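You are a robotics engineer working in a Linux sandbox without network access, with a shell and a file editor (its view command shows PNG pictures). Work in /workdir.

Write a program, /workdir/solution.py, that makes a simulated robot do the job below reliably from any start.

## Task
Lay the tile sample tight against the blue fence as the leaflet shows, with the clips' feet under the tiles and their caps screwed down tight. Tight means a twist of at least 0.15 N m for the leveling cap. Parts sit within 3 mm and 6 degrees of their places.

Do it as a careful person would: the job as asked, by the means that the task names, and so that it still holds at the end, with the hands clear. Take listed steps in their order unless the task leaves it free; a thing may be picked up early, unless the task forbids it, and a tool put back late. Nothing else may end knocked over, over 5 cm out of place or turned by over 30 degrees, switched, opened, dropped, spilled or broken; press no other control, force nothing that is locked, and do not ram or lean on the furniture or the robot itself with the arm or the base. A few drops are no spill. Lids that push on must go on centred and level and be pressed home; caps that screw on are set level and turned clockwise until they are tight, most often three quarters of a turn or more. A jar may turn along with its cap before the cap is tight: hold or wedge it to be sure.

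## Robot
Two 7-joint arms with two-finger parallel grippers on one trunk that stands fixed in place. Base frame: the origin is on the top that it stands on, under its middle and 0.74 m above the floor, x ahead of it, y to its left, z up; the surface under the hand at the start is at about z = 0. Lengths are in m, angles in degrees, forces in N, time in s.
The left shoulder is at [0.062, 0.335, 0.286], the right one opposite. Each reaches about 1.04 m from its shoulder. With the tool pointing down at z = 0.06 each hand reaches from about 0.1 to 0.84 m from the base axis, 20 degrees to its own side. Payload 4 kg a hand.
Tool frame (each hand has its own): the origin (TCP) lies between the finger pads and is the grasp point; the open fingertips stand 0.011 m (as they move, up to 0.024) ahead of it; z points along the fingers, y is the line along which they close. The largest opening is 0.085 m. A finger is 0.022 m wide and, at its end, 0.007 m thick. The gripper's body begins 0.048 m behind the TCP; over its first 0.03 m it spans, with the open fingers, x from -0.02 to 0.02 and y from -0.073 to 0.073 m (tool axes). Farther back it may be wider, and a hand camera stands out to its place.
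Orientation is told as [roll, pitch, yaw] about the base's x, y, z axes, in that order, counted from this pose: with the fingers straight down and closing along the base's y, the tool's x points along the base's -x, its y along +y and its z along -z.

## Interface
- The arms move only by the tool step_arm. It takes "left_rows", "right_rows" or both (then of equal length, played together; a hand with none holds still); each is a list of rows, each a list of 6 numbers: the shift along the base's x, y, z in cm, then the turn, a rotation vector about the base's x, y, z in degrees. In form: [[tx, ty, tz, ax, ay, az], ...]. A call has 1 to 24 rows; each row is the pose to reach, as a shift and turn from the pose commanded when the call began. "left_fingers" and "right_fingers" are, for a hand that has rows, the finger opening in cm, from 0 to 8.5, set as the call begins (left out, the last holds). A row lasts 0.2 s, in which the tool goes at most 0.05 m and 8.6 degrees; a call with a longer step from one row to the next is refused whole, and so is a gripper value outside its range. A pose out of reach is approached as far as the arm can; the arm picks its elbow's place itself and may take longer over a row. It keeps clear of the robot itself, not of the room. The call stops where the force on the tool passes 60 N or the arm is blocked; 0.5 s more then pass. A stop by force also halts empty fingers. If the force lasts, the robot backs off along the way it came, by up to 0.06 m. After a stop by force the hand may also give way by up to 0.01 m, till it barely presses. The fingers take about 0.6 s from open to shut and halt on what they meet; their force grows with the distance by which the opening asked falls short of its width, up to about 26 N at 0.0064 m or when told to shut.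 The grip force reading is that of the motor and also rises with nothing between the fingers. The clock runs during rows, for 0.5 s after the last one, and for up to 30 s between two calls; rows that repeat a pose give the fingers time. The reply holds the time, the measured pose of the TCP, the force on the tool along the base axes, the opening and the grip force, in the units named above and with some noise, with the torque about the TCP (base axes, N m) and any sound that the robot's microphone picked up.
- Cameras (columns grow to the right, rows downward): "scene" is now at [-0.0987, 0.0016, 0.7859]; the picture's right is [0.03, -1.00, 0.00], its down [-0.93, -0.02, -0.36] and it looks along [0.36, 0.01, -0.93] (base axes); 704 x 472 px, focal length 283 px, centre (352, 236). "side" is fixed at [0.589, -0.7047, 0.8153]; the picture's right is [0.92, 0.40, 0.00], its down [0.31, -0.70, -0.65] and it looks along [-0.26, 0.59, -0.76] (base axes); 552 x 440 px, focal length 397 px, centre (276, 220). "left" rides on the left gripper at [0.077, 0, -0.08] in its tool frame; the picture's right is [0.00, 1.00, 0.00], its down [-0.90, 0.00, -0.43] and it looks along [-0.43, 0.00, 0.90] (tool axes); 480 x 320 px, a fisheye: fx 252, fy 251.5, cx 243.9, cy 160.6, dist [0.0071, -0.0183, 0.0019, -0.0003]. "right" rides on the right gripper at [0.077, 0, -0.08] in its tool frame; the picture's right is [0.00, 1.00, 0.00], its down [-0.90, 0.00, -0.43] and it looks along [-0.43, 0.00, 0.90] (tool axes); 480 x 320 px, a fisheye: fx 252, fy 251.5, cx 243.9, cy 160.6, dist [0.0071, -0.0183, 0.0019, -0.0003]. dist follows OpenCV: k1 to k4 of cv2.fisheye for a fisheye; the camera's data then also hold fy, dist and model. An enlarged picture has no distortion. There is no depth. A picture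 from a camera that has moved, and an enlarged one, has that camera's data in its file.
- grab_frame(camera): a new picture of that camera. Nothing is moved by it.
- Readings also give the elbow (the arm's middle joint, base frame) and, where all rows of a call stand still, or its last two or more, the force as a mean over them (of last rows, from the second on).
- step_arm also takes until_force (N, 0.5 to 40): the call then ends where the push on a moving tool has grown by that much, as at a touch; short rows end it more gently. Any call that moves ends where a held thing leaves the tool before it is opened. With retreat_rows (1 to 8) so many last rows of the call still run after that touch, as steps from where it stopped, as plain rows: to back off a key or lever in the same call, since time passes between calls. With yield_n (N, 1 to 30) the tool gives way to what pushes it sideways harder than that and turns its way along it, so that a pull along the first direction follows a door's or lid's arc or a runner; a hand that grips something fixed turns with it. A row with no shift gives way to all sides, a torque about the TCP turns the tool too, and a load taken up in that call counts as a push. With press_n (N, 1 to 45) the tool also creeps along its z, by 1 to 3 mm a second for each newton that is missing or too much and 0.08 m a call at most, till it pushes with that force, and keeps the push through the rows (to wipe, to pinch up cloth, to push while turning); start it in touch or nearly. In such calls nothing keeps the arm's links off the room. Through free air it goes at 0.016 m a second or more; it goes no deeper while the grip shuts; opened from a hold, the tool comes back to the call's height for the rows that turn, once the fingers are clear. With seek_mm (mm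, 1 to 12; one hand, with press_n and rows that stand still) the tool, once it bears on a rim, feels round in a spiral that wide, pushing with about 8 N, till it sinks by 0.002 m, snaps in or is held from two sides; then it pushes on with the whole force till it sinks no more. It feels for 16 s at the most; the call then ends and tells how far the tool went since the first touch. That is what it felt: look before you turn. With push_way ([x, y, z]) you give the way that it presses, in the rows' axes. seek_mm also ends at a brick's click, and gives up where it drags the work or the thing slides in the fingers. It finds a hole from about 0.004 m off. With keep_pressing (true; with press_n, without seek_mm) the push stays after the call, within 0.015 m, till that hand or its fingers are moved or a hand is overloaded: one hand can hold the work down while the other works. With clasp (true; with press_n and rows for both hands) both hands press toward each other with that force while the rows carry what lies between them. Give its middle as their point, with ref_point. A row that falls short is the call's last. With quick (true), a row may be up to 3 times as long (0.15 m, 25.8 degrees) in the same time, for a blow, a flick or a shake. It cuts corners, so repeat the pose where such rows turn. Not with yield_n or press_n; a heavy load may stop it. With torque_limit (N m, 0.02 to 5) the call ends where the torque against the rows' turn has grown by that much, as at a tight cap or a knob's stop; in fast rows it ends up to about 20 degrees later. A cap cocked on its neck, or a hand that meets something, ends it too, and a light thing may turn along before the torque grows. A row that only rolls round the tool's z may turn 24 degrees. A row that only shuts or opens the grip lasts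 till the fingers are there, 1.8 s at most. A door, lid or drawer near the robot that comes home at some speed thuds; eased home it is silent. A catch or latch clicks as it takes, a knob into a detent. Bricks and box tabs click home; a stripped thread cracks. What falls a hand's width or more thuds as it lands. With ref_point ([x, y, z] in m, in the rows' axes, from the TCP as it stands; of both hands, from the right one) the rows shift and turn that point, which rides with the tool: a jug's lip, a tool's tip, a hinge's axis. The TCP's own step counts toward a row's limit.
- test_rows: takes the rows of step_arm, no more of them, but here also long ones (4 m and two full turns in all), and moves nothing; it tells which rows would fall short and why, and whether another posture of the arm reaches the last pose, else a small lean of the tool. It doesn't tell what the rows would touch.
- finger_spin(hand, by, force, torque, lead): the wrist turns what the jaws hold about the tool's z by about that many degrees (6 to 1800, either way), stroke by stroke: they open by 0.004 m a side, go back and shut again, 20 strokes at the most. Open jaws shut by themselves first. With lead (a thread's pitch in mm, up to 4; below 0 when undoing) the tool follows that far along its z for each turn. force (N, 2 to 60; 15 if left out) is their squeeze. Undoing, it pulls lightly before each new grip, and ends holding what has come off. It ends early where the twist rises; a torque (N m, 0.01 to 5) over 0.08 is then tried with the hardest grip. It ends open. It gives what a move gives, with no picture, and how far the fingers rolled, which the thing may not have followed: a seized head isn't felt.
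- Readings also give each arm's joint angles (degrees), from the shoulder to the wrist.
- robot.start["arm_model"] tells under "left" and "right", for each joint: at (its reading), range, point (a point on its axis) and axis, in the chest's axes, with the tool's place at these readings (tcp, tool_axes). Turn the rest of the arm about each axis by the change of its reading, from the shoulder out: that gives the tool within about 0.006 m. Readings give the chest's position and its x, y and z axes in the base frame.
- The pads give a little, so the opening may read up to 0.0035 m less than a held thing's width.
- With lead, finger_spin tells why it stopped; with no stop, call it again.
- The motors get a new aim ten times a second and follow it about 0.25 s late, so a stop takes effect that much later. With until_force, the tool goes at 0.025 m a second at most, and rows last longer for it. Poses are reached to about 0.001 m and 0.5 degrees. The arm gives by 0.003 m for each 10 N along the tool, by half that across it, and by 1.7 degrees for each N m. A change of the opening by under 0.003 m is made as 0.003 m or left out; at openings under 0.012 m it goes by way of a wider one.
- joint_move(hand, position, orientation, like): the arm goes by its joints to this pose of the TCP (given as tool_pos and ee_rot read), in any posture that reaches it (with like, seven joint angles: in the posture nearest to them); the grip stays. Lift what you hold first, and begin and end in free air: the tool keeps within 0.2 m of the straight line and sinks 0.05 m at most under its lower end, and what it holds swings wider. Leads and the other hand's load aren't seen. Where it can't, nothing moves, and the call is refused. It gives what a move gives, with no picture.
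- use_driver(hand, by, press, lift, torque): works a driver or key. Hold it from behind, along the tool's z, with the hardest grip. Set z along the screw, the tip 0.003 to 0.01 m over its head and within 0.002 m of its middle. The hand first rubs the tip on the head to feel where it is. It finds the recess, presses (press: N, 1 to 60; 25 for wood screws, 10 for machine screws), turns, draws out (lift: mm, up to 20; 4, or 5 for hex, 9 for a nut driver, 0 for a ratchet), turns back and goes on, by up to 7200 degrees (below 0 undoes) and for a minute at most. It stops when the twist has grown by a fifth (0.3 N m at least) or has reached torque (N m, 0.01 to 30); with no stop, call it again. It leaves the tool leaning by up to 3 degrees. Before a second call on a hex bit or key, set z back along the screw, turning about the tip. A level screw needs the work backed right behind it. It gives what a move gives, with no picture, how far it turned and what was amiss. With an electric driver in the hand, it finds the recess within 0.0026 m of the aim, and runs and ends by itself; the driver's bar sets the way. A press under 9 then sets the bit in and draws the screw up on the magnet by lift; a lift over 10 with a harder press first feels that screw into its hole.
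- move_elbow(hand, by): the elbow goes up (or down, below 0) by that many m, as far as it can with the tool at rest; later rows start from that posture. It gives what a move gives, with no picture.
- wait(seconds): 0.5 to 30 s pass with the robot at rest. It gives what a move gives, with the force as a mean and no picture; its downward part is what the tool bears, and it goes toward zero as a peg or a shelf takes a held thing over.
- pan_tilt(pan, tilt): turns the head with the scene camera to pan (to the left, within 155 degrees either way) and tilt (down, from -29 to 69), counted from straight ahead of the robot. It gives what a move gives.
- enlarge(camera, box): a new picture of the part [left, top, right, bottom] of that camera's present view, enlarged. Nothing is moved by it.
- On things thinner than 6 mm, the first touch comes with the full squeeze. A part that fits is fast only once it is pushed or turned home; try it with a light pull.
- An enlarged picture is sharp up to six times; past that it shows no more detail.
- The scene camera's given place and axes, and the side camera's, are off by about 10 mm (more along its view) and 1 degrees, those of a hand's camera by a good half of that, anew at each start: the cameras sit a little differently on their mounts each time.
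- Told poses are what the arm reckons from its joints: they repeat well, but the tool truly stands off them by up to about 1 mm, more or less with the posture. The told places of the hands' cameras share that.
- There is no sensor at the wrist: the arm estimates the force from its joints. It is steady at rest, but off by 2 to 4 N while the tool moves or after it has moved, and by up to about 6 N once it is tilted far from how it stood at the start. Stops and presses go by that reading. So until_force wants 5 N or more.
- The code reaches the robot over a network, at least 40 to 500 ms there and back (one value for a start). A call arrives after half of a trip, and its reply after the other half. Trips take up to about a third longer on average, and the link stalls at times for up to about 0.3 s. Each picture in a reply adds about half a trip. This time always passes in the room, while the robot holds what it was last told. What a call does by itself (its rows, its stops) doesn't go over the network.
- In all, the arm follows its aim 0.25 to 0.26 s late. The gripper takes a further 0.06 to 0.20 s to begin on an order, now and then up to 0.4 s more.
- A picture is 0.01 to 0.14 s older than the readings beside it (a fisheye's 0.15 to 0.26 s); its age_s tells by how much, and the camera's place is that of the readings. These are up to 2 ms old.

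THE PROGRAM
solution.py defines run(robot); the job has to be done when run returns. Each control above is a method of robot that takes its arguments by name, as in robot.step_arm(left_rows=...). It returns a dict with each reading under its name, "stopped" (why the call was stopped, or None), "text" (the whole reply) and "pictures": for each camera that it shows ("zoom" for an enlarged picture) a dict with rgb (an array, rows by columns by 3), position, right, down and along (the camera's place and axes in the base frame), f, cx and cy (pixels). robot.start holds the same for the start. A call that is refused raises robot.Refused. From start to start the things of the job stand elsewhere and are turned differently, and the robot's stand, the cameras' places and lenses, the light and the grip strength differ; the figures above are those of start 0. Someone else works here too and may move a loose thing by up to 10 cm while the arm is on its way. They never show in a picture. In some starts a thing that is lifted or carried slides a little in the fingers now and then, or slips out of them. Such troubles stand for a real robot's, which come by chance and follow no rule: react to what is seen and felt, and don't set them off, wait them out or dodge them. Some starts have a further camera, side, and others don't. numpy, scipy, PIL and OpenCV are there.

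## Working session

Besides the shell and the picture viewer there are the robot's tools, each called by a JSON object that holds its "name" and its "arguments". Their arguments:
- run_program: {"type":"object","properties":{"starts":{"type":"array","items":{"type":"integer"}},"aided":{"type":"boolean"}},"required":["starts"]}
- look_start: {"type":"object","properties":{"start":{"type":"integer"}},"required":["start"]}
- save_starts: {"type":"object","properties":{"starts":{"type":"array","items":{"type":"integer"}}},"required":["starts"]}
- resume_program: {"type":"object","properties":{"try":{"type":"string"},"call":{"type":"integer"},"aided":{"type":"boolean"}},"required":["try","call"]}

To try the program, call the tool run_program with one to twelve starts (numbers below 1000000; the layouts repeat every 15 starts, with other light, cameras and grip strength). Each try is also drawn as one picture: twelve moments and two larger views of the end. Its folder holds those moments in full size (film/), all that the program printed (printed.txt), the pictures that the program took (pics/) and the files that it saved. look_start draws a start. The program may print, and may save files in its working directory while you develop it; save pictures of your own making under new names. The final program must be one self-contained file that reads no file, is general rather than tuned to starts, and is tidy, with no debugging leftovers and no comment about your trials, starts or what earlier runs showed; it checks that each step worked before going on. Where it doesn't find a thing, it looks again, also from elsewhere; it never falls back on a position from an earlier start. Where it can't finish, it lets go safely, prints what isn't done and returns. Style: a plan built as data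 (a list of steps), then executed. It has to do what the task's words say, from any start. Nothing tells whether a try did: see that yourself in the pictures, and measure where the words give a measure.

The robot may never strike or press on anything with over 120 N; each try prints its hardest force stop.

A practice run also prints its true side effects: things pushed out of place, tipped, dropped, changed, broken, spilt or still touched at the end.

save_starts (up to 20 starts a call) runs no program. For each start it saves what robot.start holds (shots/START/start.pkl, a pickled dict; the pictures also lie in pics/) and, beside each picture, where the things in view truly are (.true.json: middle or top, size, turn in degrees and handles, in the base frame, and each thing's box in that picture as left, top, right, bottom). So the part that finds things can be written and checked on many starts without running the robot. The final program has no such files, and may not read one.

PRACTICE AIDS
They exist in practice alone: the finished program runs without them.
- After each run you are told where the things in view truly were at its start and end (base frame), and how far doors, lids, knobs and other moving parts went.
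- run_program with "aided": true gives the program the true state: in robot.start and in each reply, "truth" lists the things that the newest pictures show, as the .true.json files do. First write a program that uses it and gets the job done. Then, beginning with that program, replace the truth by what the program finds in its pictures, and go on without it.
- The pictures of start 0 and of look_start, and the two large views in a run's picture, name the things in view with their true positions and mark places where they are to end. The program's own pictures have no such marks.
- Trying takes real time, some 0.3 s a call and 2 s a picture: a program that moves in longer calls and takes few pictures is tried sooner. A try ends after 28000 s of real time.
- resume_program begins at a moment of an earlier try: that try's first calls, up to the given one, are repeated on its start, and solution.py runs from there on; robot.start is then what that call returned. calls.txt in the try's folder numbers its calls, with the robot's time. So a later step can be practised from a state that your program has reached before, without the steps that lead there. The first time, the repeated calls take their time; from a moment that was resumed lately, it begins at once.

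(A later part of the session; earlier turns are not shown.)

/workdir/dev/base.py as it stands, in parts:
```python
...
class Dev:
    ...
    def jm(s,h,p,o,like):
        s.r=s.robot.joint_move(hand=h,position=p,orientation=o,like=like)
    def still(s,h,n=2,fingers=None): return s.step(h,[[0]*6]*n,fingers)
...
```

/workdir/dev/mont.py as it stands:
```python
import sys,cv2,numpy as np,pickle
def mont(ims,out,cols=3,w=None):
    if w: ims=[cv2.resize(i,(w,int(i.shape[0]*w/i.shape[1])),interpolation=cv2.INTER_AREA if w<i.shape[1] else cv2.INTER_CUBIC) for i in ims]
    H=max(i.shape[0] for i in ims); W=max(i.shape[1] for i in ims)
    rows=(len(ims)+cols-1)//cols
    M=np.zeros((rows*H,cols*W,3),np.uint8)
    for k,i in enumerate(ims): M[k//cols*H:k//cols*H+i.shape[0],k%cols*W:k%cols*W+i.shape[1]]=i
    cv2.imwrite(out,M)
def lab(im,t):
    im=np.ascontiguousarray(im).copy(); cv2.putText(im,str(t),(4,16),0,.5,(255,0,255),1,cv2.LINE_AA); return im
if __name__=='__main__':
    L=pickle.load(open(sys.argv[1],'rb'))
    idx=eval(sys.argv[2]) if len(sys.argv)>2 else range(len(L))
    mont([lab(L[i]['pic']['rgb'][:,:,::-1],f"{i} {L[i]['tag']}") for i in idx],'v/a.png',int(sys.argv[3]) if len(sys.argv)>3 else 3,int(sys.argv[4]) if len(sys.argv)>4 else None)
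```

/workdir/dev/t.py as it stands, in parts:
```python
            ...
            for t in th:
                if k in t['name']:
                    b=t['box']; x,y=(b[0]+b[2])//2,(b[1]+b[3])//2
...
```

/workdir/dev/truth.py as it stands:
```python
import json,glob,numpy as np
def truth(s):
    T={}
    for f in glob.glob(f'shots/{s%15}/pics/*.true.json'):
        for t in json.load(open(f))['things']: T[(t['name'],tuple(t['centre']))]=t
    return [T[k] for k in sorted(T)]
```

```bash
cd /workdir; sed -i "s/if k in t\['name'\]:/if k in t['name'] and 'box' in t:/" dev/t.py; python3 dev/t.py
```

```text
 0 s [123 105  82] 0.16 -0.25 |g -0.44 -0.06 -0.32 |c -0.11  0.16  0.44
 0 l [125 113  92] 0.10 -0.21 |g -0.46 -0.05 -0.39 |c -0.11  0.18  0.40
 0 r [117 105  84] 0.11 -0.22 |g -0.46 -0.10 -0.37 |c -0.09  0.14  0.49
 1 s [114 101  79] 0.12 -0.25 |g -0.46 -0.06 -0.41 |c -0.11  0.19  0.51
 1 l [105  91  74] 0.14 -0.21 |g -0.42 -0.17 -0.14 |c -0.09  0.11  0.67
 1 r [116 101  78] 0.14 -0.26 |g -0.44 -0.06 -0.31 |c -0.11  0.16  0.43
 2 s [106  93  72] 0.13 -0.26 |g -0.37  0.00 -0.33 |c -0.09  0.19  0.48
 2 l [134 122  98] 0.09 -0.22 |g -0.37  0.01 -0.23 |c -0.08  0.19  0.52
 2 r [129 116  89] 0.11 -0.26 |g -0.31  0.02 -0.21 |c -0.08  0.19  0.56
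 3 s [116 100  81] 0.15 -0.21 |g -0.45 -0.07 -0.27 |c -0.11  0.16  0.54
 3 l [119 103  85] 0.14 -0.19 |g                   |c -0.14  0.13  0.50
 3 r [133 113  88] 0.16 -0.25 |g                   |c                  
 4 s [121 109  80] 0.10 -0.31 |g -0.41 -0.03 -0.30 |c -0.09  0.22  0.52
 4 l [149 135 102] 0.10 -0.28 |g -0.45 -0.10 -0.43 |c -0.08  0.19  0.47
 4 r [118 110  86] 0.07 -0.25 |g                   |c                  
 5 s [97 83 63] 0.16 -0.28 |g -0.43 -0.12 -0.24 |c -0.10  0.13  0.61
 5 l [107  92  70] 0.16 -0.27 |g -0.46 -0.17 -0.33 |c -0.10  0.13  0.56
 5 r [87 75 64] 0.15 -0.16 |g -0.47 -0.25 -0.17 |c                  
 6 s [107  97  80] 0.10 -0.19 |g -0.26  0.19  0.24 |c -0.08  0.16  0.56
 6 l [85 78 64] 0.09 -0.20 |g -0.42  0.04 -0.14 |c -0.09  0.18  0.65
 6 r [103  92  74] 0.11 -0.22 |g -0.19  0.25  0.62 |c -0.10  0.18  0.60
 7 s [111 101  79] 0.09 -0.25 |g -0.16  0.23  0.36 |c -0.08  0.18  0.43
 7 l [120 109  85] 0.10 -0.25 |g                   |c -0.08  0.17  0.49
 7 r [120 113  92] 0.06 -0.21 |g -0.43 -0.07 -0.38 |c -0.07  0.15  0.34
 8 s [135 120  94] 0.12 -0.24 |g -0.48 -0.17 -0.52 |c -0.10  0.16  0.42
 8 l [138 125 101] 0.10 -0.21 |g                   |c -0.09  0.16  0.42
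 8 r [128 113  87] 0.12 -0.26 |g -0.44 -0.05 -0.40 |c -0.08  0.17  0.37
 9 s [95 81 60] 0.16 -0.30 |g -0.45 -0.11 -0.30 |c -0.10  0.17  0.68
 9 l [110  97  72] 0.13 -0.30 |g -0.44 -0.05 -0.38 |c -0.09  0.18  0.50
 9 r [93 84 63] 0.10 -0.29 |g -0.40  0.05 -0.36 |c                  
10 s [119 107  80] 0.11 -0.29 |g -0.42 -0.04 -0.34 |c -0.09  0.19  0.47
10 l [141 131  99] 0.07 -0.28 |g -0.38 -0.04 -0.30 |c                  
10 r [123 114  88] 0.08 -0.26 |g -0.31  0.07 -0.02 |c -0.08  0.19  0.52
11 s [127 117  95] 0.08 -0.21 |g -0.43 -0.11 -0.43 |c -0.07  0.14  0.42
11 l [143 134 111] 0.07 -0.19 |g -0.37 -0.08 -0.38 |c -0.07  0.14  0.40
11 r [131 124  99] 0.05 -0.23 |g                   |c                  
12 s [112 103  81] 0.08 -0.24 |g -0.37 -0.04 -0.38 |c -0.08  0.17  0.50
12 l [125 107  83] 0.16 -0.25 |g -0.36  0.00 -0.20 |c -0.08  0.15  0.44
12 r [128 113  89] 0.12 -0.24 |g                   |c                  
13 s [137 115  90] 0.18 -0.25 |g -0.36  0.01 -0.26 |c -0.10  0.15  0.51
13 l [171 151 120] 0.12 -0.23 |g -0.35 -0.03 -0.28 |c -0.04  0.10 -0.98
13 r [172 158 131] 0.08 -0.19 |g -0.27  0.10 -0.11 |c -0.09  0.15  0.42
14 s [127 112  88] 0.13 -0.24 |g -0.45 -0.08 -0.43 |c -0.10  0.17  0.41
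14 l [126 109  85] 0.14 -0.25 |g                   |c -0.11  0.16  0.53
14 r [132 113  89] 0.16 -0.24 |g -0.45 -0.14 -0.47 |c -0.09  0.15  0.33
```

```bash
mkdir -p /workdir/src; cd /workdir; cat > src/10_geometry.py <<'E'
"""Lays the tile sample of the leaflet against the blue fence and screws the leveling caps tight.

Lengths are in metres, angles in degrees, and poses are 4 x 4 matrices in the robot's base frame.
The board's own frame has its origin on the table under the fence's inner corner, x pointing out
from the back fence and y along it. A part's frame has its origin in the middle of its underside.
"""
import itertools
from dataclasses import dataclass, field

import cv2
import numpy as np
from scipy.optimize import least_squares
from scipy.spatial import cKDTree
from scipy.spatial.transform import Rotation


class Trouble(Exception):
    """A step can't be done."""


# ---------------------------------------------------------------------------------------- poses

def shift(x=0.0, y=0.0, z=0.0):
    pose = np.eye(4)
    pose[:3, 3] = x, y, z
    return pose


def turn(x=0.0, y=0.0, z=0.0):
    """The turn by a rotation vector."""
    pose = np.eye(4)
    pose[:3, :3] = Rotation.from_rotvec([x, y, z], degrees=True).as_matrix()
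    return pose


def turn_vector(pose):
    return Rotation.from_matrix(pose[:3, :3]).as_rotvec(degrees=True)


def flat(x, y, z=0.0, yaw=0.0):
    return shift(x, y, z) @ turn(z=yaw)


def placed(pose, position):
    """The same orientation at another position."""
    pose = pose.copy()
    pose[:3, 3] = position
    return pose


def apply(pose, points):
    return np.asarray(points, float) @ pose[:3, :3].T + pose[:3, 3]


def heading(pose):
    return np.degrees(np.arctan2(pose[1, 0], pose[0, 0]))


def lean(pose):
    """How far the pose's z axis is from the plumb line."""
    return np.degrees(np.arccos(min(1.0, abs(pose[2, 2]))))


def wrap(angle, period=360.0):
    return (angle + period / 2) % period - period / 2


def apart(a, b):
    """Distance of two poses seen from above."""
    return np.linalg.norm(a[:2, 3] - b[:2, 3])


inv = np.linalg.inv
DOWN = np.diag([-1.0, 1.0, -1.0, 1.0])      # the tool pointing down, closing along y


# --------------------------------------------------------------------------------------- shapes

def box(xs, ys, zs):
    return np.array(list(itertools.product(xs, ys, zs)), float)


def lathe(*rings, sides=24):
    """The corners of a round body, from (radius, height) pairs."""
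    a = np.arange(sides) * 2 * np.pi / sides
    return np.vstack([np.c_[r * np.cos(a), r * np.sin(a), np.full(sides, z)] for r, z in rings])


def spread(low, high, step):
    return np.linspace(low, high, int(np.ceil((high - low) / step - 1e-6)) + 1)


def filled(xs, ys, zs, step):
    """Points that fill a box."""
    return box(*(spread(low, high, step) for low, high in (xs, ys, zs)))


def post(radius, low, high, step):
    """Points on an upright cylinder."""
    sides = max(8, int(2 * np.pi * radius / step))
    return lathe(*((radius, z) for z in spread(low, high, step)), sides=sides)


@dataclass(eq=False)
class Kind:
    """What the parts of one kind have in common."""
    name: str
    colour: str
    size: tuple             # extent along its x, y and z
    pieces: list            # convex bodies whose outline shows in its colour
    cloud: np.ndarray       # points on it, to keep the hand clear of it
    width: float            # what the fingers read when they hold it
    opening: float          # how far the fingers open to take it
    grip_height: float      # where the middle of the pads should lie
    collar: float           # the fingertips stay above this height
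    period: float           # the turn about z after which it looks the same

    @property
    def is_tile(self):
        return self.name.endswith("tile")

    @property
    def middle(self):
        return np.array([0.0, 0.0, self.size[2] / 2])

    @property
    def bounds(self):
        x, y, z = self.size
        return np.array([[-x / 2, -y / 2, 0.0], [x / 2, y / 2, z]])


def tile_kind(colour, length):
    xs, ys = (-0.025, 0.025), (-length / 2, length / 2)
    glaze = box(xs, (ys[0] + 0.001, ys[1] - 0.001), [0.010])     # spacer lugs stand out at the ends
    return Kind(colour + " tile", colour, (0.05, length, 0.010), [glaze],
                filled(xs, ys, (0.002, 0.010), 0.009), 0.0496, 0.068, 0.005, 0.0015, 180)


GREEN = tile_kind("green", 0.125)
CREAM = tile_kind("cream", 0.250)
CLIP = Kind("clip", "yellow", (0.036, 0.022, 0.046),
            [box((-0.018, 0.018), (-0.011, 0.011), (0.0, 0.002)),
             box((-0.001, 0.001), (-0.009, 0.009), (0.002, 0.013)),
             lathe((0.0049, 0.013), (0.0049, 0.043), (0.0035, 0.046))],
            np.vstack([filled((-0.018, 0.018), (-0.011, 0.011), (0.002, 0.002), 0.008),
                       post(0.005, 0.008, 0.046, 0.007)]),
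            0.0097, 0.034, 0.036, 0.016, 180)
CAP = Kind("cap", "red", (0.035, 0.035, 0.028),
           [lathe((0.0175, 0.0), (0.0175, 0.002), (0.013, 0.006)),
            lathe((0.0132, 0.005), (0.0132, 0.028))],
           np.vstack([post(0.0175, 0.002, 0.002, 0.007), post(0.0135, 0.007, 0.028, 0.007)]),
           0.0263, 0.048, 0.022, 0.009, 15)


@dataclass(eq=False)
class Part:
    kind: Kind
    pose: np.ndarray

    @property
    def middle(self):
        return apply(self.pose, self.kind.middle)

    @property
    def cloud(self):
        return apply(self.pose, self.kind.cloud)


# The board, in its own frame.
BED_TOP, RIB_TOP, FENCE_TOP, TILE_TOP = 0.012, 0.0155, 0.0223, 0.0255
BED = ((-0.020, 0.200), (-0.020, 0.275))
FENCES = [((-0.020, 0.0), (-0.020, 0.275)), ((0.0, 0.200), (-0.020, 0.0))]
SCREWS = np.array([[-0.010, 0.245, FENCE_TOP], [-0.010, 0.025, FENCE_TOP],
                   [0.0375, -0.010, FENCE_TOP], [0.1775, -0.010, FENCE_TOP]])
BOARD_MIDDLE = np.array([0.090, 0.1275, RIB_TOP])

# The leaflet, in a frame under the middle of its lower edge, with x pointing out from its face.
LEAFLET_WIDTH, LEAFLET_HEIGHT, LEAFLET_LEAN, LEAFLET_DEPTH = 0.42, 0.265, 0.137, 0.193
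LEAFLET_HULL = np.vstack([box((0.0, -LEAFLET_DEPTH), (-0.21, 0.21), [0.0]),
                          box([-LEAFLET_LEAN], (-0.21, 0.21), [LEAFLET_HEIGHT])])


def fingertip(gap):
    """How far the fingertips stand ahead of the tool's origin at this opening."""
    return np.interp(gap, [0.0, 0.012, 0.030, 0.050, 0.070, 0.085],
                     [0.0240, 0.0242, 0.0236, 0.0208, 0.0162, 0.0110])


def hand_boxes(gap):
    """The hand in its tool frame, as (low corner, high corner) pairs. The fingers come first."""
    h, t = gap / 2, fingertip(gap)
    finger = [((-0.011, h, t - 0.038), (0.011, h + 0.007, t)),
              ((-0.008, h, t - 0.045), (0.008, h + 0.014, t - 0.007)),
              ((-0.014, h, t - 0.058), (0.014, h + 0.032, t - 0.036)),
              ((-0.019, min(h, 0.02), -0.100), (0.019, 0.066 + 0.2 * h, t - 0.056))]
    mirrored = [((low[0], -high[1], low[2]), (high[0], -low[1], high[2])) for low, high in finger]
    body = [((-0.038, -0.040, -0.130), (0.038, 0.040, -0.052)),
            ((-0.055, -0.020, -0.122), (0.097, 0.020, -0.080)),
            ((-0.045, -0.047, -0.172), (0.080, 0.047, -0.128)),
            ((-0.047, -0.047, -0.355), (0.047, 0.047, -0.170))]
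    return np.array(finger + mirrored + body)


def corners(bounds):
    return box(*np.transpose(bounds))

E
cat > src/20_vision.py <<'E'

# --------------------------------------------------------------------------------------- vision

HAND_CAMERA = np.array([0.077, 0.0, -0.080])        # in the tool frame
HAND_CAMERA_AXIS = np.array([-0.43, 0.0, 0.90])


def ramp(value, low, high):
    return np.clip((value - low) / (high - low), 0, 1).astype(np.float32)


def nudge(change, about):
    """The small motion [x, y, z, rotation vector] about a point."""
    return shift(*(about + change[:3])) @ turn(*change[3:]) @ shift(*-np.asarray(about))


class View:
    """A picture and the camera that took it. The camera sits on a carrier, a hand or the head."""

    def __init__(self, picture, carrier, gap=None):
        self.rgb = picture["rgb"].astype(np.float32)
        self.carrier = carrier
        self.told = self.told_pose(picture)
        self.focal = np.array([picture["f"], picture.get("fy", picture["f"])], float)
        self.centre = np.array([picture["cx"], picture["cy"]], float) - 0.5
        self.dist = picture.get("dist")
        self.gap = gap
        self.table_colour = np.array([1.13, 1.0, 0.79]) * 105
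        self.correct(np.eye(4))
        self.clear = np.ones(self.rgb.shape[:2], np.float32)
        self.maps = {}

    @staticmethod
    def told_pose(picture):
        pose = shift(*picture["position"])
        u, _, v = np.linalg.svd(np.array([picture["right"], picture["down"], picture["along"]]).T)
        pose[:3, :3] = u @ v
        return pose

    def correct(self, mount):
        """Allows for the camera's error of mounting, a small motion in the carrier's frame."""
        self.pose = self.carrier @ mount @ inv(self.carrier) @ self.told
        self.origin = self.pose[:3, 3]
        return self

    def bend(self, angle):
        return 1 + sum(k * angle ** (2 * i + 2) for i, k in enumerate(self.dist))

    def project(self, points):
        local = (np.asarray(points, float) - self.origin) @ self.pose[:3, :3]
        if self.dist is None:
            return local[..., :2] / np.maximum(local[..., 2:], 1e-3) * self.focal + self.centre
        radius = np.maximum(np.linalg.norm(local[..., :2], axis=-1, keepdims=True), 1e-9)
        angle = np.minimum(np.arctan2(radius, local[..., 2:]), 1.5)
        return local[..., :2] * angle * self.bend(angle) / radius * self.focal + self.centre

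    def on_plane(self, pixels, z):
        """Where the rays through these pixels meet the height z."""
        m = (np.asarray(pixels, float) - self.centre) / self.focal
        depth = np.ones(m.shape[:-1] + (1,))
        if self.dist is not None:
            angle = radius = np.maximum(np.linalg.norm(m, axis=-1, keepdims=True), 1e-9)
            for _ in range(6):
                angle = radius / self.bend(angle)
            m, depth = m * np.sin(angle) / radius, np.cos(angle)
        rays = np.concatenate([m, depth], -1) @ self.pose[:3, :3].T
        return self.origin + rays * (z - self.origin[2]) / np.minimum(rays[..., 2:], -1e-3)

    def read(self, image, pixels):
        """The image's values at these pixels; zero outside the picture."""
        shape = pixels.shape[:-1]
        grid = np.clip(pixels, -9, 9000).astype(np.float32).reshape(-1, shape[-1], 2)
        if len(grid) > 30000:
            grid = grid.reshape(shape[0], -1, 2)
        values = cv2.remap(image, grid[..., 0], grid[..., 1], cv2.INTER_LINEAR)
        return values.reshape(shape + image.shape[2:])

    def silhouette(self, bodies, grow=0):
        """The mask of the pixels that these convex bodies cover."""
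        mask = np.zeros(self.clear.shape, np.uint8)
        for body in bodies:
            a, b = np.triu_indices(len(body))
            mix = np.linspace(0, 1, 7)[:, None, None]
            points = (mix * body[a] + (1 - mix) * body[b]).reshape(-1, 3)
            points = points[(points - self.origin) @ self.pose[:3, 2] > 0.01]
            if len(points) > 2:
                pixels = np.clip(self.project(points), -5000, 5000).round().astype(np.int32)
                cv2.fillConvexPoly(mask, cv2.convexHull(pixels), 1)
        return cv2.dilate(mask, np.ones((2 * grow + 1,) * 2, np.uint8))

    def hide(self, bodies, grow=2):
        """Leaves out of all measurements what lies behind these bodies."""
        self.clear = self.clear * (1 - self.silhouette(bodies, grow))
        return self

    def likeness(self, colour):
        """How much each pixel has this colour, from 0 to 1, judged against the table's colour."""
        if not self.maps:
            smooth = cv2.GaussianBlur(self.rgb, (0, 0), 0.7)
            r, g, b = np.moveaxis(smooth / self.table_colour + 0.04, -1, 0)
            total = r + g + b
            warm, cool = np.log(r / g), np.log(b / g)
            lit = ramp(total, 0.55, 0.8)
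            self.maps = {
                "red": ramp((r - np.maximum(g, b)) / total, 0.05, 0.14),
                "yellow": ramp((np.minimum(r, g) - b) / total, 0.04, 0.13),
                "green": ramp(-warm, 0.12, 0.20) * ramp(-cool, -0.36, -0.28) * lit,
                "blue": ramp(cool - warm, 0.55, 0.80) * ramp(cool, 0.33, 0.45),
                "cream": (ramp(total, 3.3, 3.9) * ramp(cool, 0.04, 0.10) * ramp(-cool, -0.34, -0.27)
                          * ramp(warm, -0.22, -0.15)),
                "table": ramp(-abs(warm), -0.09, -0.05) * ramp(-abs(cool), -0.13, -0.08) * lit}
        return self.maps[colour]


class TopView:
    """A square of a level plane, drawn as seen from straight above."""

    def __init__(self, view, middle, half, z, cell=0.004):
        self.view, self.cell = view, cell
        self.corner = np.asarray(middle[:2]) - half
        steps = np.arange(int(2 * half / cell)) * cell
        x, y = np.meshgrid(self.corner[0] + steps, self.corner[1] + steps)
        self.pixels = view.project(np.dstack([x, y, np.full_like(x, z)]))
        self.clear = view.read(view.clear, self.pixels)

    def draw(self, colour):
        return self.view.read(self.view.likeness(colour), self.pixels) * self.clear

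    def point(self, cell):
        return self.corner + np.asarray(cell) * self.cell

    def stencil(self, rectangles, yaw, half, grow=0.0):
        """The (x range, y range) rectangles, turned about the middle of a square image."""
        n = int(half / self.cell)
        image = np.zeros((2 * n + 1,) * 2, np.uint8)
        for xs, ys in rectangles:
            points = box((xs[0] - grow, xs[1] + grow), (ys[0] - grow, ys[1] + grow), [0])
            cells = apply(turn(z=yaw), points[[0, 1, 3, 2]])[:, :2] / self.cell + n
            cv2.fillConvexPoly(image, (cells * 16).round().astype(np.int32), 1, shift=4)
        return image.astype(np.float32)

    def match(self, colour, rectangles, yaws, least):
        """Yields, the best first, the (x, y, yaw) where the rectangles have that colour and
        their surroundings don't."""
        image = self.draw(colour)
        half = max(np.hypot(x, y) for xs, ys in rectangles for x in xs for y in ys) + 0.03

        def mean(kernel):
            kernel = kernel / kernel.sum()
            seen = cv2.filter2D(self.clear, -1, kernel, borderType=cv2.BORDER_CONSTANT)
            total = cv2.filter2D(image, -1, kernel, borderType=cv2.BORDER_CONSTANT)
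            return total / np.maximum(seen, 0.6)

        best, best_yaw = np.zeros_like(image), np.zeros_like(image)
        for yaw in yaws if image.sum() > 50 else []:
            inner, near, far = (self.stencil(rectangles, yaw, half, g) for g in (-0.003, 0.002, 0.014))
            score = mean(inner) - mean(far - near)
            best_yaw[score > best] = yaw
            best = np.maximum(best, score)
        while best.max() > least:
            row, column = np.unravel_index(best.argmax(), best.shape)
            yaw = best_yaw[row, column]
            yield (*self.point([column, row]), yaw)
            taken = self.stencil(rectangles, yaw, half, 0.02)
            rows, columns = np.nonzero(taken)
            best[np.clip(rows + row - len(taken) // 2, 0, len(best) - 1),
                 np.clip(columns + column - len(taken) // 2, 0, len(best) - 1)] = 0


def outline(view, pieces, pose, spacing):
    """Points on the outline of convex pieces, in their own frame, and its normals in the picture."""
    toward = apply(pose, np.vstack(pieces).mean(0)) - view.origin
    aim = Rotation.align_vectors([[0, 0, 1]], [toward])[0].as_matrix()

    def flatten(points):
        local = (apply(pose, points) - view.origin) @ aim.T
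        return (local[:, :2] / np.maximum(local[:, 2:], 1e-3)).astype(np.float32)

    rims = [p[cv2.convexHull(flatten(p) * 1000, returnPoints=False)[:, 0]] for p in pieces]
    points, ahead = [], []
    for rim in rims:
        ends = np.roll(rim, -1, 0)
        lengths = np.linalg.norm(ends - rim, axis=1)
        marks = np.arange(spacing / 2, lengths.sum(), spacing)
        edge = np.searchsorted(np.cumsum(lengths), marks)
        way = (ends - rim)[edge] / lengths[edge, None]
        samples = ends[edge] - way * (np.cumsum(lengths)[edge] - marks)[:, None]
        free = np.ones(len(samples), bool)
        for other in (r for r in rims if r is not rim):
            a = flatten(other)
            side, offset = np.roll(a, -1, 0) - a, flatten(samples)[:, None] - a
            free &= (side[:, 0] * offset[..., 1] - side[:, 1] * offset[..., 0]).min(1) < 0
        points.append(samples[free])
        ahead.append(samples[free] + way[free] * 1e-4)
    points, ahead = np.vstack(points), np.vstack(ahead)
    tangents = view.project(apply(pose, ahead)) - view.project(apply(pose, points))
    tangents /= np.maximum(np.linalg.norm(tangents, axis=1, keepdims=True), 1e-9)
    return points, tangents[:, ::-1] * [1, -1]


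def find_edges(view, kind, pixels, normals, reach):
    """Looks for the part's edge along each normal, up to `reach` pixels either way.

    Returns the offsets, which points have an edge, and which could be seen at all."""
    steps = np.arange(-reach - 1.5, reach + 1.6, 0.5)
    lines = pixels[:, None] + steps[None, :, None] * normals[:, None]
    clear = view.read(view.clear, lines) > 0.99
    if kind.is_tile:
        # The glaze is even, so its edge is the first marked change on the way out.
        profile = np.log(view.read(view.rgb, lines) + 25)
        profile = cv2.GaussianBlur(profile, (7, 1), 1.2)
        change = profile[:, 4:] - profile[:, :-4]
        grey = change.mean(-1, keepdims=True)
        slope = np.linalg.norm(2.5 * (change - grey) + 0.6 * grey, axis=-1) * clear[:, 4:]
        strong = slope >= np.maximum(0.07, 0.35 * slope.max(1, keepdims=True))
    else:
        profile = cv2.GaussianBlur(view.read(view.likeness(kind.colour), lines), (5, 1), 0.8)
        slope = (profile[:, :-4] - profile[:, 4:]) * clear[:, 4:]
        rank = slope * np.exp(-0.5 * (steps[2:-2] / (reach + 1)) ** 2)
        strong = (slope > 0.25) & (rank >= 0.85 * rank.max(1, keepdims=True))
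    peak = strong[:, 1:-1] & (slope[:, 1:-1] >= slope[:, :-2]) & (slope[:, 1:-1] > slope[:, 2:])
    at, row = peak.argmax(1) + 1, np.arange(len(pixels))
    before, top, after = (slope[row, at + d] for d in (-1, 0, 1))
    offsets = steps[at + 2] + 0.25 * (before - after) / np.minimum(before - 2 * top + after, -1e-6)
    seen = clear[:, len(steps) // 2 - 3:len(steps) // 2 + 4].all(1)
    return offsets, peak.any(1) & clear[row, at] & clear[row, np.minimum(at + 6, len(steps) - 1)], seen


ON_A_LEVEL = np.diag([0.01, 0.01, 0.0, 0.0, 0.0, 15.0])[[0, 1, 5]]


@dataclass
class Fit:
    pose: np.ndarray
    agreement: float = 0.0      # share of the outline in sight that lies on an edge
    in_sight: float = 0.0       # share of the outline that is in sight

    @property
    def good(self):
        return self.agreement > 0.6 and self.in_sight > 0.4


def fit(views, kind, pose, freedoms=ON_A_LEVEL, doubt=0.008):
    """Moves a part's model till its outline lies on the edges in the pictures.

    Each row of `freedoms` is a motion that the part may have made, at its usual size, about its
    middle and in the base's axes. `doubt` is how far off the outline may be at first."""
    middle = apply(pose, kind.middle)
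    amounts = np.zeros(len(freedoms))
    spacing = 0.005 if kind.is_tile else 0.0015

    def moved(values):
        return nudge(values @ freedoms, middle) @ pose

    result = Fit(pose)
    for reach in np.geomspace(doubt, min(doubt, 0.0012), 6):
        now = moved(amounts)
        rates, misses, close, seen = [], [], [], []
        for view in views:
            size = np.linalg.norm(middle - view.origin) / view.focal[0]     # of a pixel at the part
            points, normals = outline(view, kind.pieces, now, spacing)
            pixels = view.project(apply(now, points))
            offsets, found, visible = find_edges(view, kind, pixels, normals, max(2, round(reach / size)))
            unit = max(1.0, 0.00025 / size)
            rate = [((view.project(apply(moved(amounts + 0.01 * e), points)) - pixels) * normals).sum(1)
                    for e in np.eye(len(amounts))]
            rates.append(np.transpose(rate)[found] * 100 / unit)
            misses.append(offsets[found] / unit)
            close.append((found & (abs(offsets) < max(1.3, 0.0008 / size)))[visible])
            seen.append(visible)
        rates, misses = np.vstack(rates), np.concatenate(misses)
        if len(misses) < 8:
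            return Fit(now)
        step = np.zeros(len(amounts))
        for _ in range(8):
            left = misses - rates @ step
            weights = 0.3 / (1 + (left / max(0.5, np.median(abs(left)))) ** 2)
            step = np.linalg.solve((rates.T * weights) @ rates + np.eye(len(step)),
                                   (rates.T * weights) @ misses - amounts)
        amounts = amounts + step
        close = np.concatenate(close)
        result = Fit(moved(amounts), close.sum() / max(1, len(close)), np.concatenate(seen).mean())
    return result


def colour_share(view, kind, pose):
    """The share of the part's silhouette that shows its colour."""
    mask = view.silhouette([apply(pose, p[::max(1, len(p) // 24)]) for p in kind.pieces]) * view.clear
    return (view.likeness(kind.colour) * mask).sum() / max(1.0, mask.sum())


def find_board(view):
    """The board's rough pose from its L of blue fences, or None."""
    top = TopView(view, (0.3, 0.0), 0.75, FENCE_TOP, cell=0.005)
    about_middle = [tuple(np.subtract(r, m) for r, m in zip(fence, BOARD_MIDDLE)) for fence in FENCES]
    for x, y, yaw in top.match("blue", about_middle, np.arange(0, 360, 3), 0.6):
        return flat(x, y, 0, yaw) @ shift(*-BOARD_MIDDLE[:2])
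    return None


def find_screws(view, board):
    """The fence's white screws in a picture, as (index, pixel) pairs."""
    blue = (view.likeness("blue") > 0.5).astype(np.uint8)
    contours, nesting = cv2.findContours(blue, cv2.RETR_CCOMP, cv2.CHAIN_APPROX_NONE)
    spots = []
    for contour, links in zip(contours, nesting[0] if contours else []):
        if links[3] < 0 or len(contour) < 8:
            continue
        across = np.ptp(view.on_plane(contour[:, 0], FENCE_TOP), axis=0)[:2]
        mask = cv2.drawContours(np.zeros_like(blue), [contour], -1, 1, -1)
        red = view.rgb[..., 0]
        low = np.median(red[cv2.dilate(mask, np.ones((5, 5), np.uint8)) > mask])
        high = red[mask > 0].max()
        if across.min() > 0.004 and across.max() < 0.018 and high > low + 35:
            moments = cv2.moments(mask * np.clip((red - low) / (high - low) - 0.2, 0, 0.6))
            spots.append([moments["m10"] / moments["m00"], moments["m01"] / moments["m00"]])
    if len(spots) < 2:
        return []
    errors = view.on_plane(spots, FENCE_TOP)[:, None, :2] - apply(board, SCREWS)[:, :2]
    near = errors[np.linalg.norm(errors, axis=-1) < 0.05]
    groups = [np.argwhere(np.linalg.norm(errors - e, axis=-1) < 0.016) for e in near]
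    best = max(groups, key=len, default=[])
    return [(screw, np.array(spots[spot])) for spot, screw in best] if len(best) > 1 else []


def solve_mount(sightings, board, pivot, board_is_known=False):
    """A camera's error of mounting and the board's pose, from (view, screws) pairs.

    Returns them and the typical miss, in metres on the board."""
    usual = np.array([0.007] * 3 + [0.8] * 3 + [0.03, 0.03, 3.0]) * np.r_[[1] * 6, [not board_is_known] * 3]

    def unpack(x):
        x = x * usual
        return nudge(x[:6], pivot), board @ flat(x[6], x[7], 0, x[8])

    def misses(x):
        mount, pose = unpack(x)
        screws = apply(pose, SCREWS)
        return np.concatenate([(view.correct(mount).on_plane(pixel, FENCE_TOP) - screws[i])[:2]
                               for view, found in sightings for i, pixel in found])

    x = least_squares(lambda x: np.r_[misses(x) / 0.0004, x / 2], np.zeros(9), loss="soft_l1").x
    return (*unpack(x), np.median(abs(misses(x))))


def table_colour(views, board):
    """The table's colour as one camera shows it, from a band around the board."""
    band = filled((-0.02, 0.28), (-0.10, 0.36), (0, 0), 0.01)
    band = apply(board, band[(band[:, 0] > 0.24) | (abs(band[:, 1] - BOARD_MIDDLE[1]) > 0.19)])
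    colours = np.vstack([v.read(v.rgb * v.clear[..., None], v.project(band)) for v in views])
    colours = colours[(colours[:, 0] > colours[:, 1]) & (colours[:, 1] > 1.08 * colours[:, 2])]
    return np.median(colours, axis=0) if len(colours) > 30 else views[0].table_colour


def find_table(view, board):
    """The corners of the part of the table that the picture shows."""
    middle = apply(board, BOARD_MIDDLE)
    top = TopView(view, middle, 0.9, 0.0, cell=0.008)
    mask = cv2.morphologyEx((top.draw("table") > 0.5).astype(np.uint8), cv2.MORPH_OPEN, np.ones((6, 6)))
    _, labels, stats, _ = cv2.connectedComponentsWithStats(mask)
    large = 1 + np.flatnonzero(stats[1:, cv2.CC_STAT_AREA] > 0.25 * stats[1:, cv2.CC_STAT_AREA].max(initial=0))
    points = np.vstack([top.point(np.argwhere(np.isin(labels, large))[:, ::-1]), middle[:2]])
    return cv2.convexHull(points.astype(np.float32))[:, 0]


def find_leaflet(view, board):
    """The leaflet's pose: where the table shows just outside its outline and not inside it."""
    def border(margin):
        up = np.linspace(0.05, 0.5, 10)
        sides = [np.c_[-LEAFLET_LEAN * up, np.full(10, s * (LEAFLET_WIDTH / 2 + margin)), LEAFLET_HEIGHT * up]
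                 for s in (-1, 1)]
        return np.vstack(sides + [box([margin], np.linspace(-0.2, 0.2, 20), [0.0])])

    places = apply(board, filled((-0.25, -0.02), (-0.15, 0.40), (0, 0), 0.006))
    best = (-np.inf, None)
    for yaw in heading(board) + np.arange(-45, 46, 1.5):
        outer, inner = (view.read(view.likeness("table"),
                                  view.project(places[:, None] + apply(turn(z=yaw), border(m)))).mean(1)
                        for m in (0.007, -0.007))
        score = outer - inner
        if score.max() > best[0]:
            best = (score.max(), flat(*places[score.argmax()], yaw))
    return best[1]


def guess_tiles(view, kind, middle, half):
    top = TopView(view, middle, half, kind.size[2])
    rectangle = tuple((-s / 2, s / 2) for s in kind.size[:2])
    found = top.match(kind.colour, [rectangle], np.arange(0, 180, 5), 0.5)
    return [[flat(x, y, 0, yaw)] for x, y, yaw in itertools.islice(found, 6)]


def guess_small_parts(view, kind):
    mask = (view.likeness(kind.colour) * view.clear > 0.5).astype(np.uint8)
    mask = cv2.morphologyEx(mask, cv2.MORPH_CLOSE, np.ones((3, 3), np.uint8))
    _, _, stats, middles = cv2.connectedComponentsWithStats(mask)
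    guesses = []
    for area, pixel in zip(stats[1:, cv2.CC_STAT_AREA], middles[1:]):
        point = view.on_plane(pixel, 0.011)
        area = area * (np.linalg.norm(point - view.origin) / view.focal[0]) ** 2
        if 0.0003 < area < 0.003:
            guesses.append([flat(*point[:2], 0, yaw) for yaw in np.arange(0, kind.period, 30)])
    return guesses

E
cat > dev/lib.py <<'E'
import sys,glob,pickle,json,numpy as np,cv2
sys.path.insert(0,'/workdir/dev')
from mont import mont,lab
from truth import truth
src=''.join(open(f).read() for f in sorted(glob.glob('/workdir/src/[0-8]*.py')))
open('/tmp/sol.py','w').write(src); sys.path.insert(0,'/tmp')
from sol import *
def tool(r,h):
    T=shift(*r[h+'_tool_pos']); T[:3,:3]=Rotation.from_euler('xyz',r[h+'_ee_rot'],degrees=True).as_matrix(); return T@DOWN
def draw(im,view,kind,pose,col=(255,0,255),k=1):
    p,_=outline(view,kind.pieces,pose,.004 if kind.is_tile else .002)
    for q in (view.project(apply(pose,p))+.5)*k-.5: cv2.circle(im,(int(np.clip(q[0],-99,9999)*8),int(np.clip(q[1],-99,9999)*8)),6,col,-1,cv2.LINE_AA,3)
def big(view,k=1): return cv2.resize(view.rgb.astype(np.uint8)[:,:,::-1].copy(),None,fx=k,fy=k,interpolation=cv2.INTER_CUBIC)
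E
cat > dev/t.py <<'E'
from lib import *
import time
ims=[]
for s in range(15):
    d=pickle.load(open(f'shots/{s}/start.pkl','rb')); pic=d['pictures']['scene']
    v=View(pic,View.told_pose(pic)); t0=time.time()
    B=find_board(v); t1=time.time()
    v.table_colour=table_colour([v],B); v.maps={}
    tb=find_table(v,B); Lf=find_leaflet(v,B); t2=time.time()
    tl=[t for t in truth(s) if 'leaf' in t['name']][0]; TL=flat(*tl['centre'][:2],0,tl['yaw']-90)@shift(LEAFLET_DEPTH/2)
    e=inv(TL)@Lf; r=inv(B)@Lf
    print(s,'board',B[:2,3].round(3),round(heading(B)),'leaf err',(e[:2,3]*1e3).round(),round(heading(e),1),'rel',(r[:2,3]*1e3).round(),round(heading(r)),round(t1-t0,1),round(t2-t1,1))
    im=big(v); cv2.polylines(im,[v.project(np.c_[tb,np.zeros(len(tb))]).astype(np.int32)],True,(0,255,255))
    cv2.polylines(im,[v.project(apply(Lf,LEAFLET_HULL[[0,1,5,4]])).astype(np.int32)],True,(255,0,255))
    for q in v.project(apply(B,SCREWS)): cv2.circle(im,tuple(q.round().astype(int)),4,(0,0,255))
    v.hide([apply(Lf,LEAFLET_HULL)])
    for k in (GREEN,CREAM,CLIP,CAP):
        for g in guess_tiles(v,k,apply(B,BOARD_MIDDLE),.8) if k.is_tile else guess_small_parts(v,k):
            f=max((fit([v],k,p) for p in g),key=lambda f:f.agreement); draw(im,v,k,f.pose,(255,0,255) if f.good else (255,255,0))
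    print('   ',round(time.time()-t2,1))
    ims.append(im[:400])
mont(ims[:8],'v/a.png',2); mont(ims[8:],'v/b.png',2)
E
python3 dev/t.py
```

```text
0 board [0.385 0.092] 180 leaf err [ -6. -16.] -1.0 rel [-85. 167.] 3 3.0 1.4
    5.4
1 board [0.385 0.272] 180 leaf err [-2. -5.] -1.5 rel [-108.  155.] 4 2.8 1.4
    5.5
2 board [0.522 0.215] 138 leaf err [11.  2.] 0.5 rel [-73. 119.] -7 2.9 1.8
    4.5
3 board [ 0.395 -0.122] 180 leaf err [-15.  -1.] -0.0 rel [-114.  149.] -6 2.4 1.2
    4.0
4 board [0.39  0.063] 180 leaf err [-14.   7.] -1.5 rel [-85. 149.] -14 2.2 1.1
    4.9
5 board [0.385 0.178] 180 leaf err [-5. -5.] -1.0 rel [-97. 101.] 12 2.3 1.5
    4.1
6 board [0.519 0.207] 135 leaf err [ 7. 18.] 1.5 rel [-138.  131.] -4 3.2 1.6
    5.5
7 board [0.37  0.262] 180 leaf err [16.  0.] -1.5 rel [-91. 161.] 14 2.8 1.5
    5.2
8 board [0.38  0.262] 180 leaf err [-2. 17.] -1.0 rel [-132.   47.] 3 3.0 2.2
    4.9
9 board [0.375 0.158] 180 leaf err [14. 14.] -1.0 rel [-91. 227.] 12 2.8 1.6
    4.8
10 board [0.529 0.222] 135 leaf err [15. 13.] 1.0 rel [-120.  161.] -9 3.1 1.6
    5.7
11 board [0.37  0.183] 180 leaf err [ 10. -13.] -0.0 rel [-138.   53.] -6 2.1 1.1
    4.1
12 board [0.395 0.163] 180 leaf err [-11.  18.] -0.0 rel [-108.  119.] -6 3.0 1.6
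    4.9
13 board [0.539 0.197] 135 leaf err [-14.  -4.] 2.5 rel [-97. 131.] 7 3.0 1.6
    5.7
14 board [0.41  0.293] 180 leaf err [-37. -27.] -2.0 rel [-108.   77.] -6 3.2 1.6
    5.8
```

View /workdir/v/a.png

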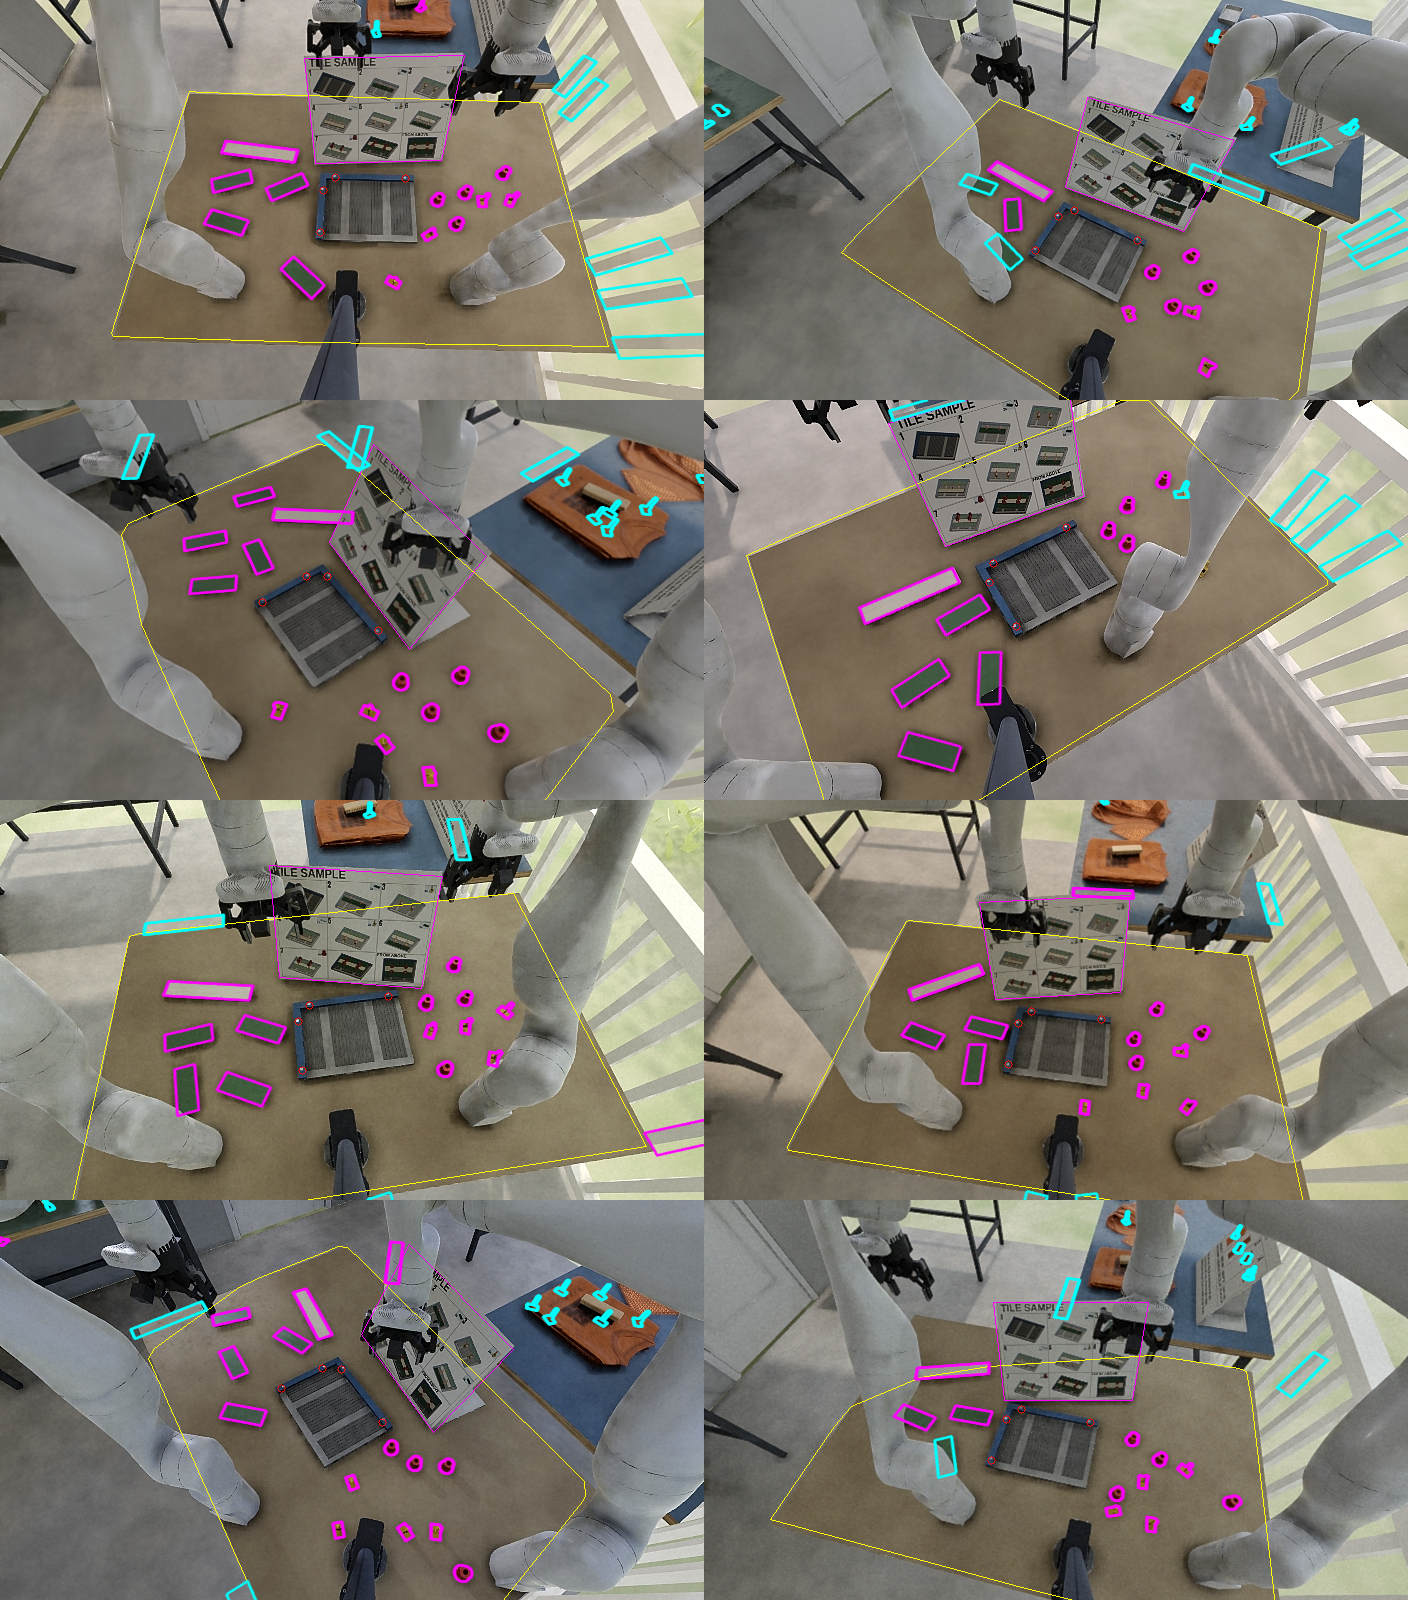

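```bash
cd /workdir; cat > dev/t.py <<'E'
from lib import *
import time
L=pickle.load(open('runs/005_start0/log.pkl','rb'))
B0=flat(.385,.092,0,180); M={}
def mk(e,m=None):
    h=e['cam']; T=tool(e['r'],h); g=e['r'][h+'_finger_gap']; v=View(e['pic'],T,g)
    if m: v.correct(m[0]); v.table_colour=m[2]
    v.hide([apply(T,corners(b)) for b in hand_boxes(g)[:9]])
    return v
for h in ('left','right'):
    vs=[mk(e) for e in L if e['cam']==h]; tc=table_colour(vs,B0)
    for v in vs: v.table_colour=tc
    S=[(v,find_screws(v,B0)) for v in vs]; print([len(s) for v,s in S],tc)
    m,B,miss=solve_mount(S,B0,HAND_CAMERA); M[h]=(m,B,tc); print(h,((apply(m,HAND_CAMERA)-HAND_CAMERA)*1e3).round(2),turn_vector(m).round(2),B[:2,3].round(4),heading(B).round(2),miss)
pickle.dump(M,open('dev/M0.pkl','wb'))
L=pickle.load(open('runs/004_start0/log.pkl','rb')); ims=[]
for i in (1,2,3,4,5,6,7,12,15):
    e=L[i]; v=mk(e,M[e['cam']]); im=big(v,1.3); 
    for t in truth(0):
        k={'green':GREEN,'cream':CREAM,'clip':CLIP,'cap':CAP}.get(t['name'].split()[1])
        if k is None: continue
        P=flat(*t['centre'][:2],0,t['yaw']+90); f=fit([v],k,P,doubt=.004)
        if f.in_sight>.3: draw(im,v,k,f.pose,k=1.3); print(i,k.name,((f.pose-P)[:2,3]*1e3).round(1),round(wrap(heading(f.pose)-heading(P)),1),round(f.agreement,2),round(f.in_sight,2))
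    im[cv2.resize(v.clear,im.shape[1::-1])<.5,2]=160
    ims.append(im)
mont(ims,'v/a.png',3)
E
python3 dev/t.py
```

```text
[3, 2, 0, 0, 2, 3, 3, 0, 2] [129.11621  120.82422  101.495605]
left [ 4.68 -1.09 -9.62] [-0.38 -0.2  -0.56] [0.3867 0.0743] -179.36 0.00017920268060870465
[3, 2, 3, 3, 4, 4, 4, 4, 4, 4, 0, 0, 0, 0, 0, 0, 0, 0, 0, 0] [125.06152  113.899414  90.5625  ]
right [-1.26  5.04  3.45] [-0.06 -0.36  0.24] [0.3875 0.0741] -179.69 0.00019780567908861402
1 cap [-0.6 -1. ] -3.4 0.96 0.54
1 clip [-0.2 -0.6] 0.6 1.0 1.0
2 cap [-0.9 -0.7] 4.3 0.85 1.0
2 clip [-0.3 -0.2] 0.3 0.97 0.4
3 cap [-2.3 -1.5] -2.0 0.91 0.31
3 clip [-1.4 -0.9] 0.4 1.0 1.0
4 cap [-0.5 -0.2] -2.1 0.88 0.46
4 clip [ 0.5 -0.7] 0.3 1.0 0.97
5 cap [-0.3 -0.1] -0.6 0.81 0.64
6 cap [0.6 0.6] -1.9 1.0 0.41
6 clip [ 0.1 -0.9] -0.3 0.99 1.0
6 clip [ 1.1 -1.2] 0.4 0.94 0.39
7 clip [ 0.1 -1.3] 4.0 1.0 0.4
7 clip [ 1.2 -1.3] 0.4 0.93 0.39
12 green tile [ 0.3 -1.3] 0.3 0.84 0.84
15 green tile [ 0.6 -4.1] 0.4 0.96 0.36
```

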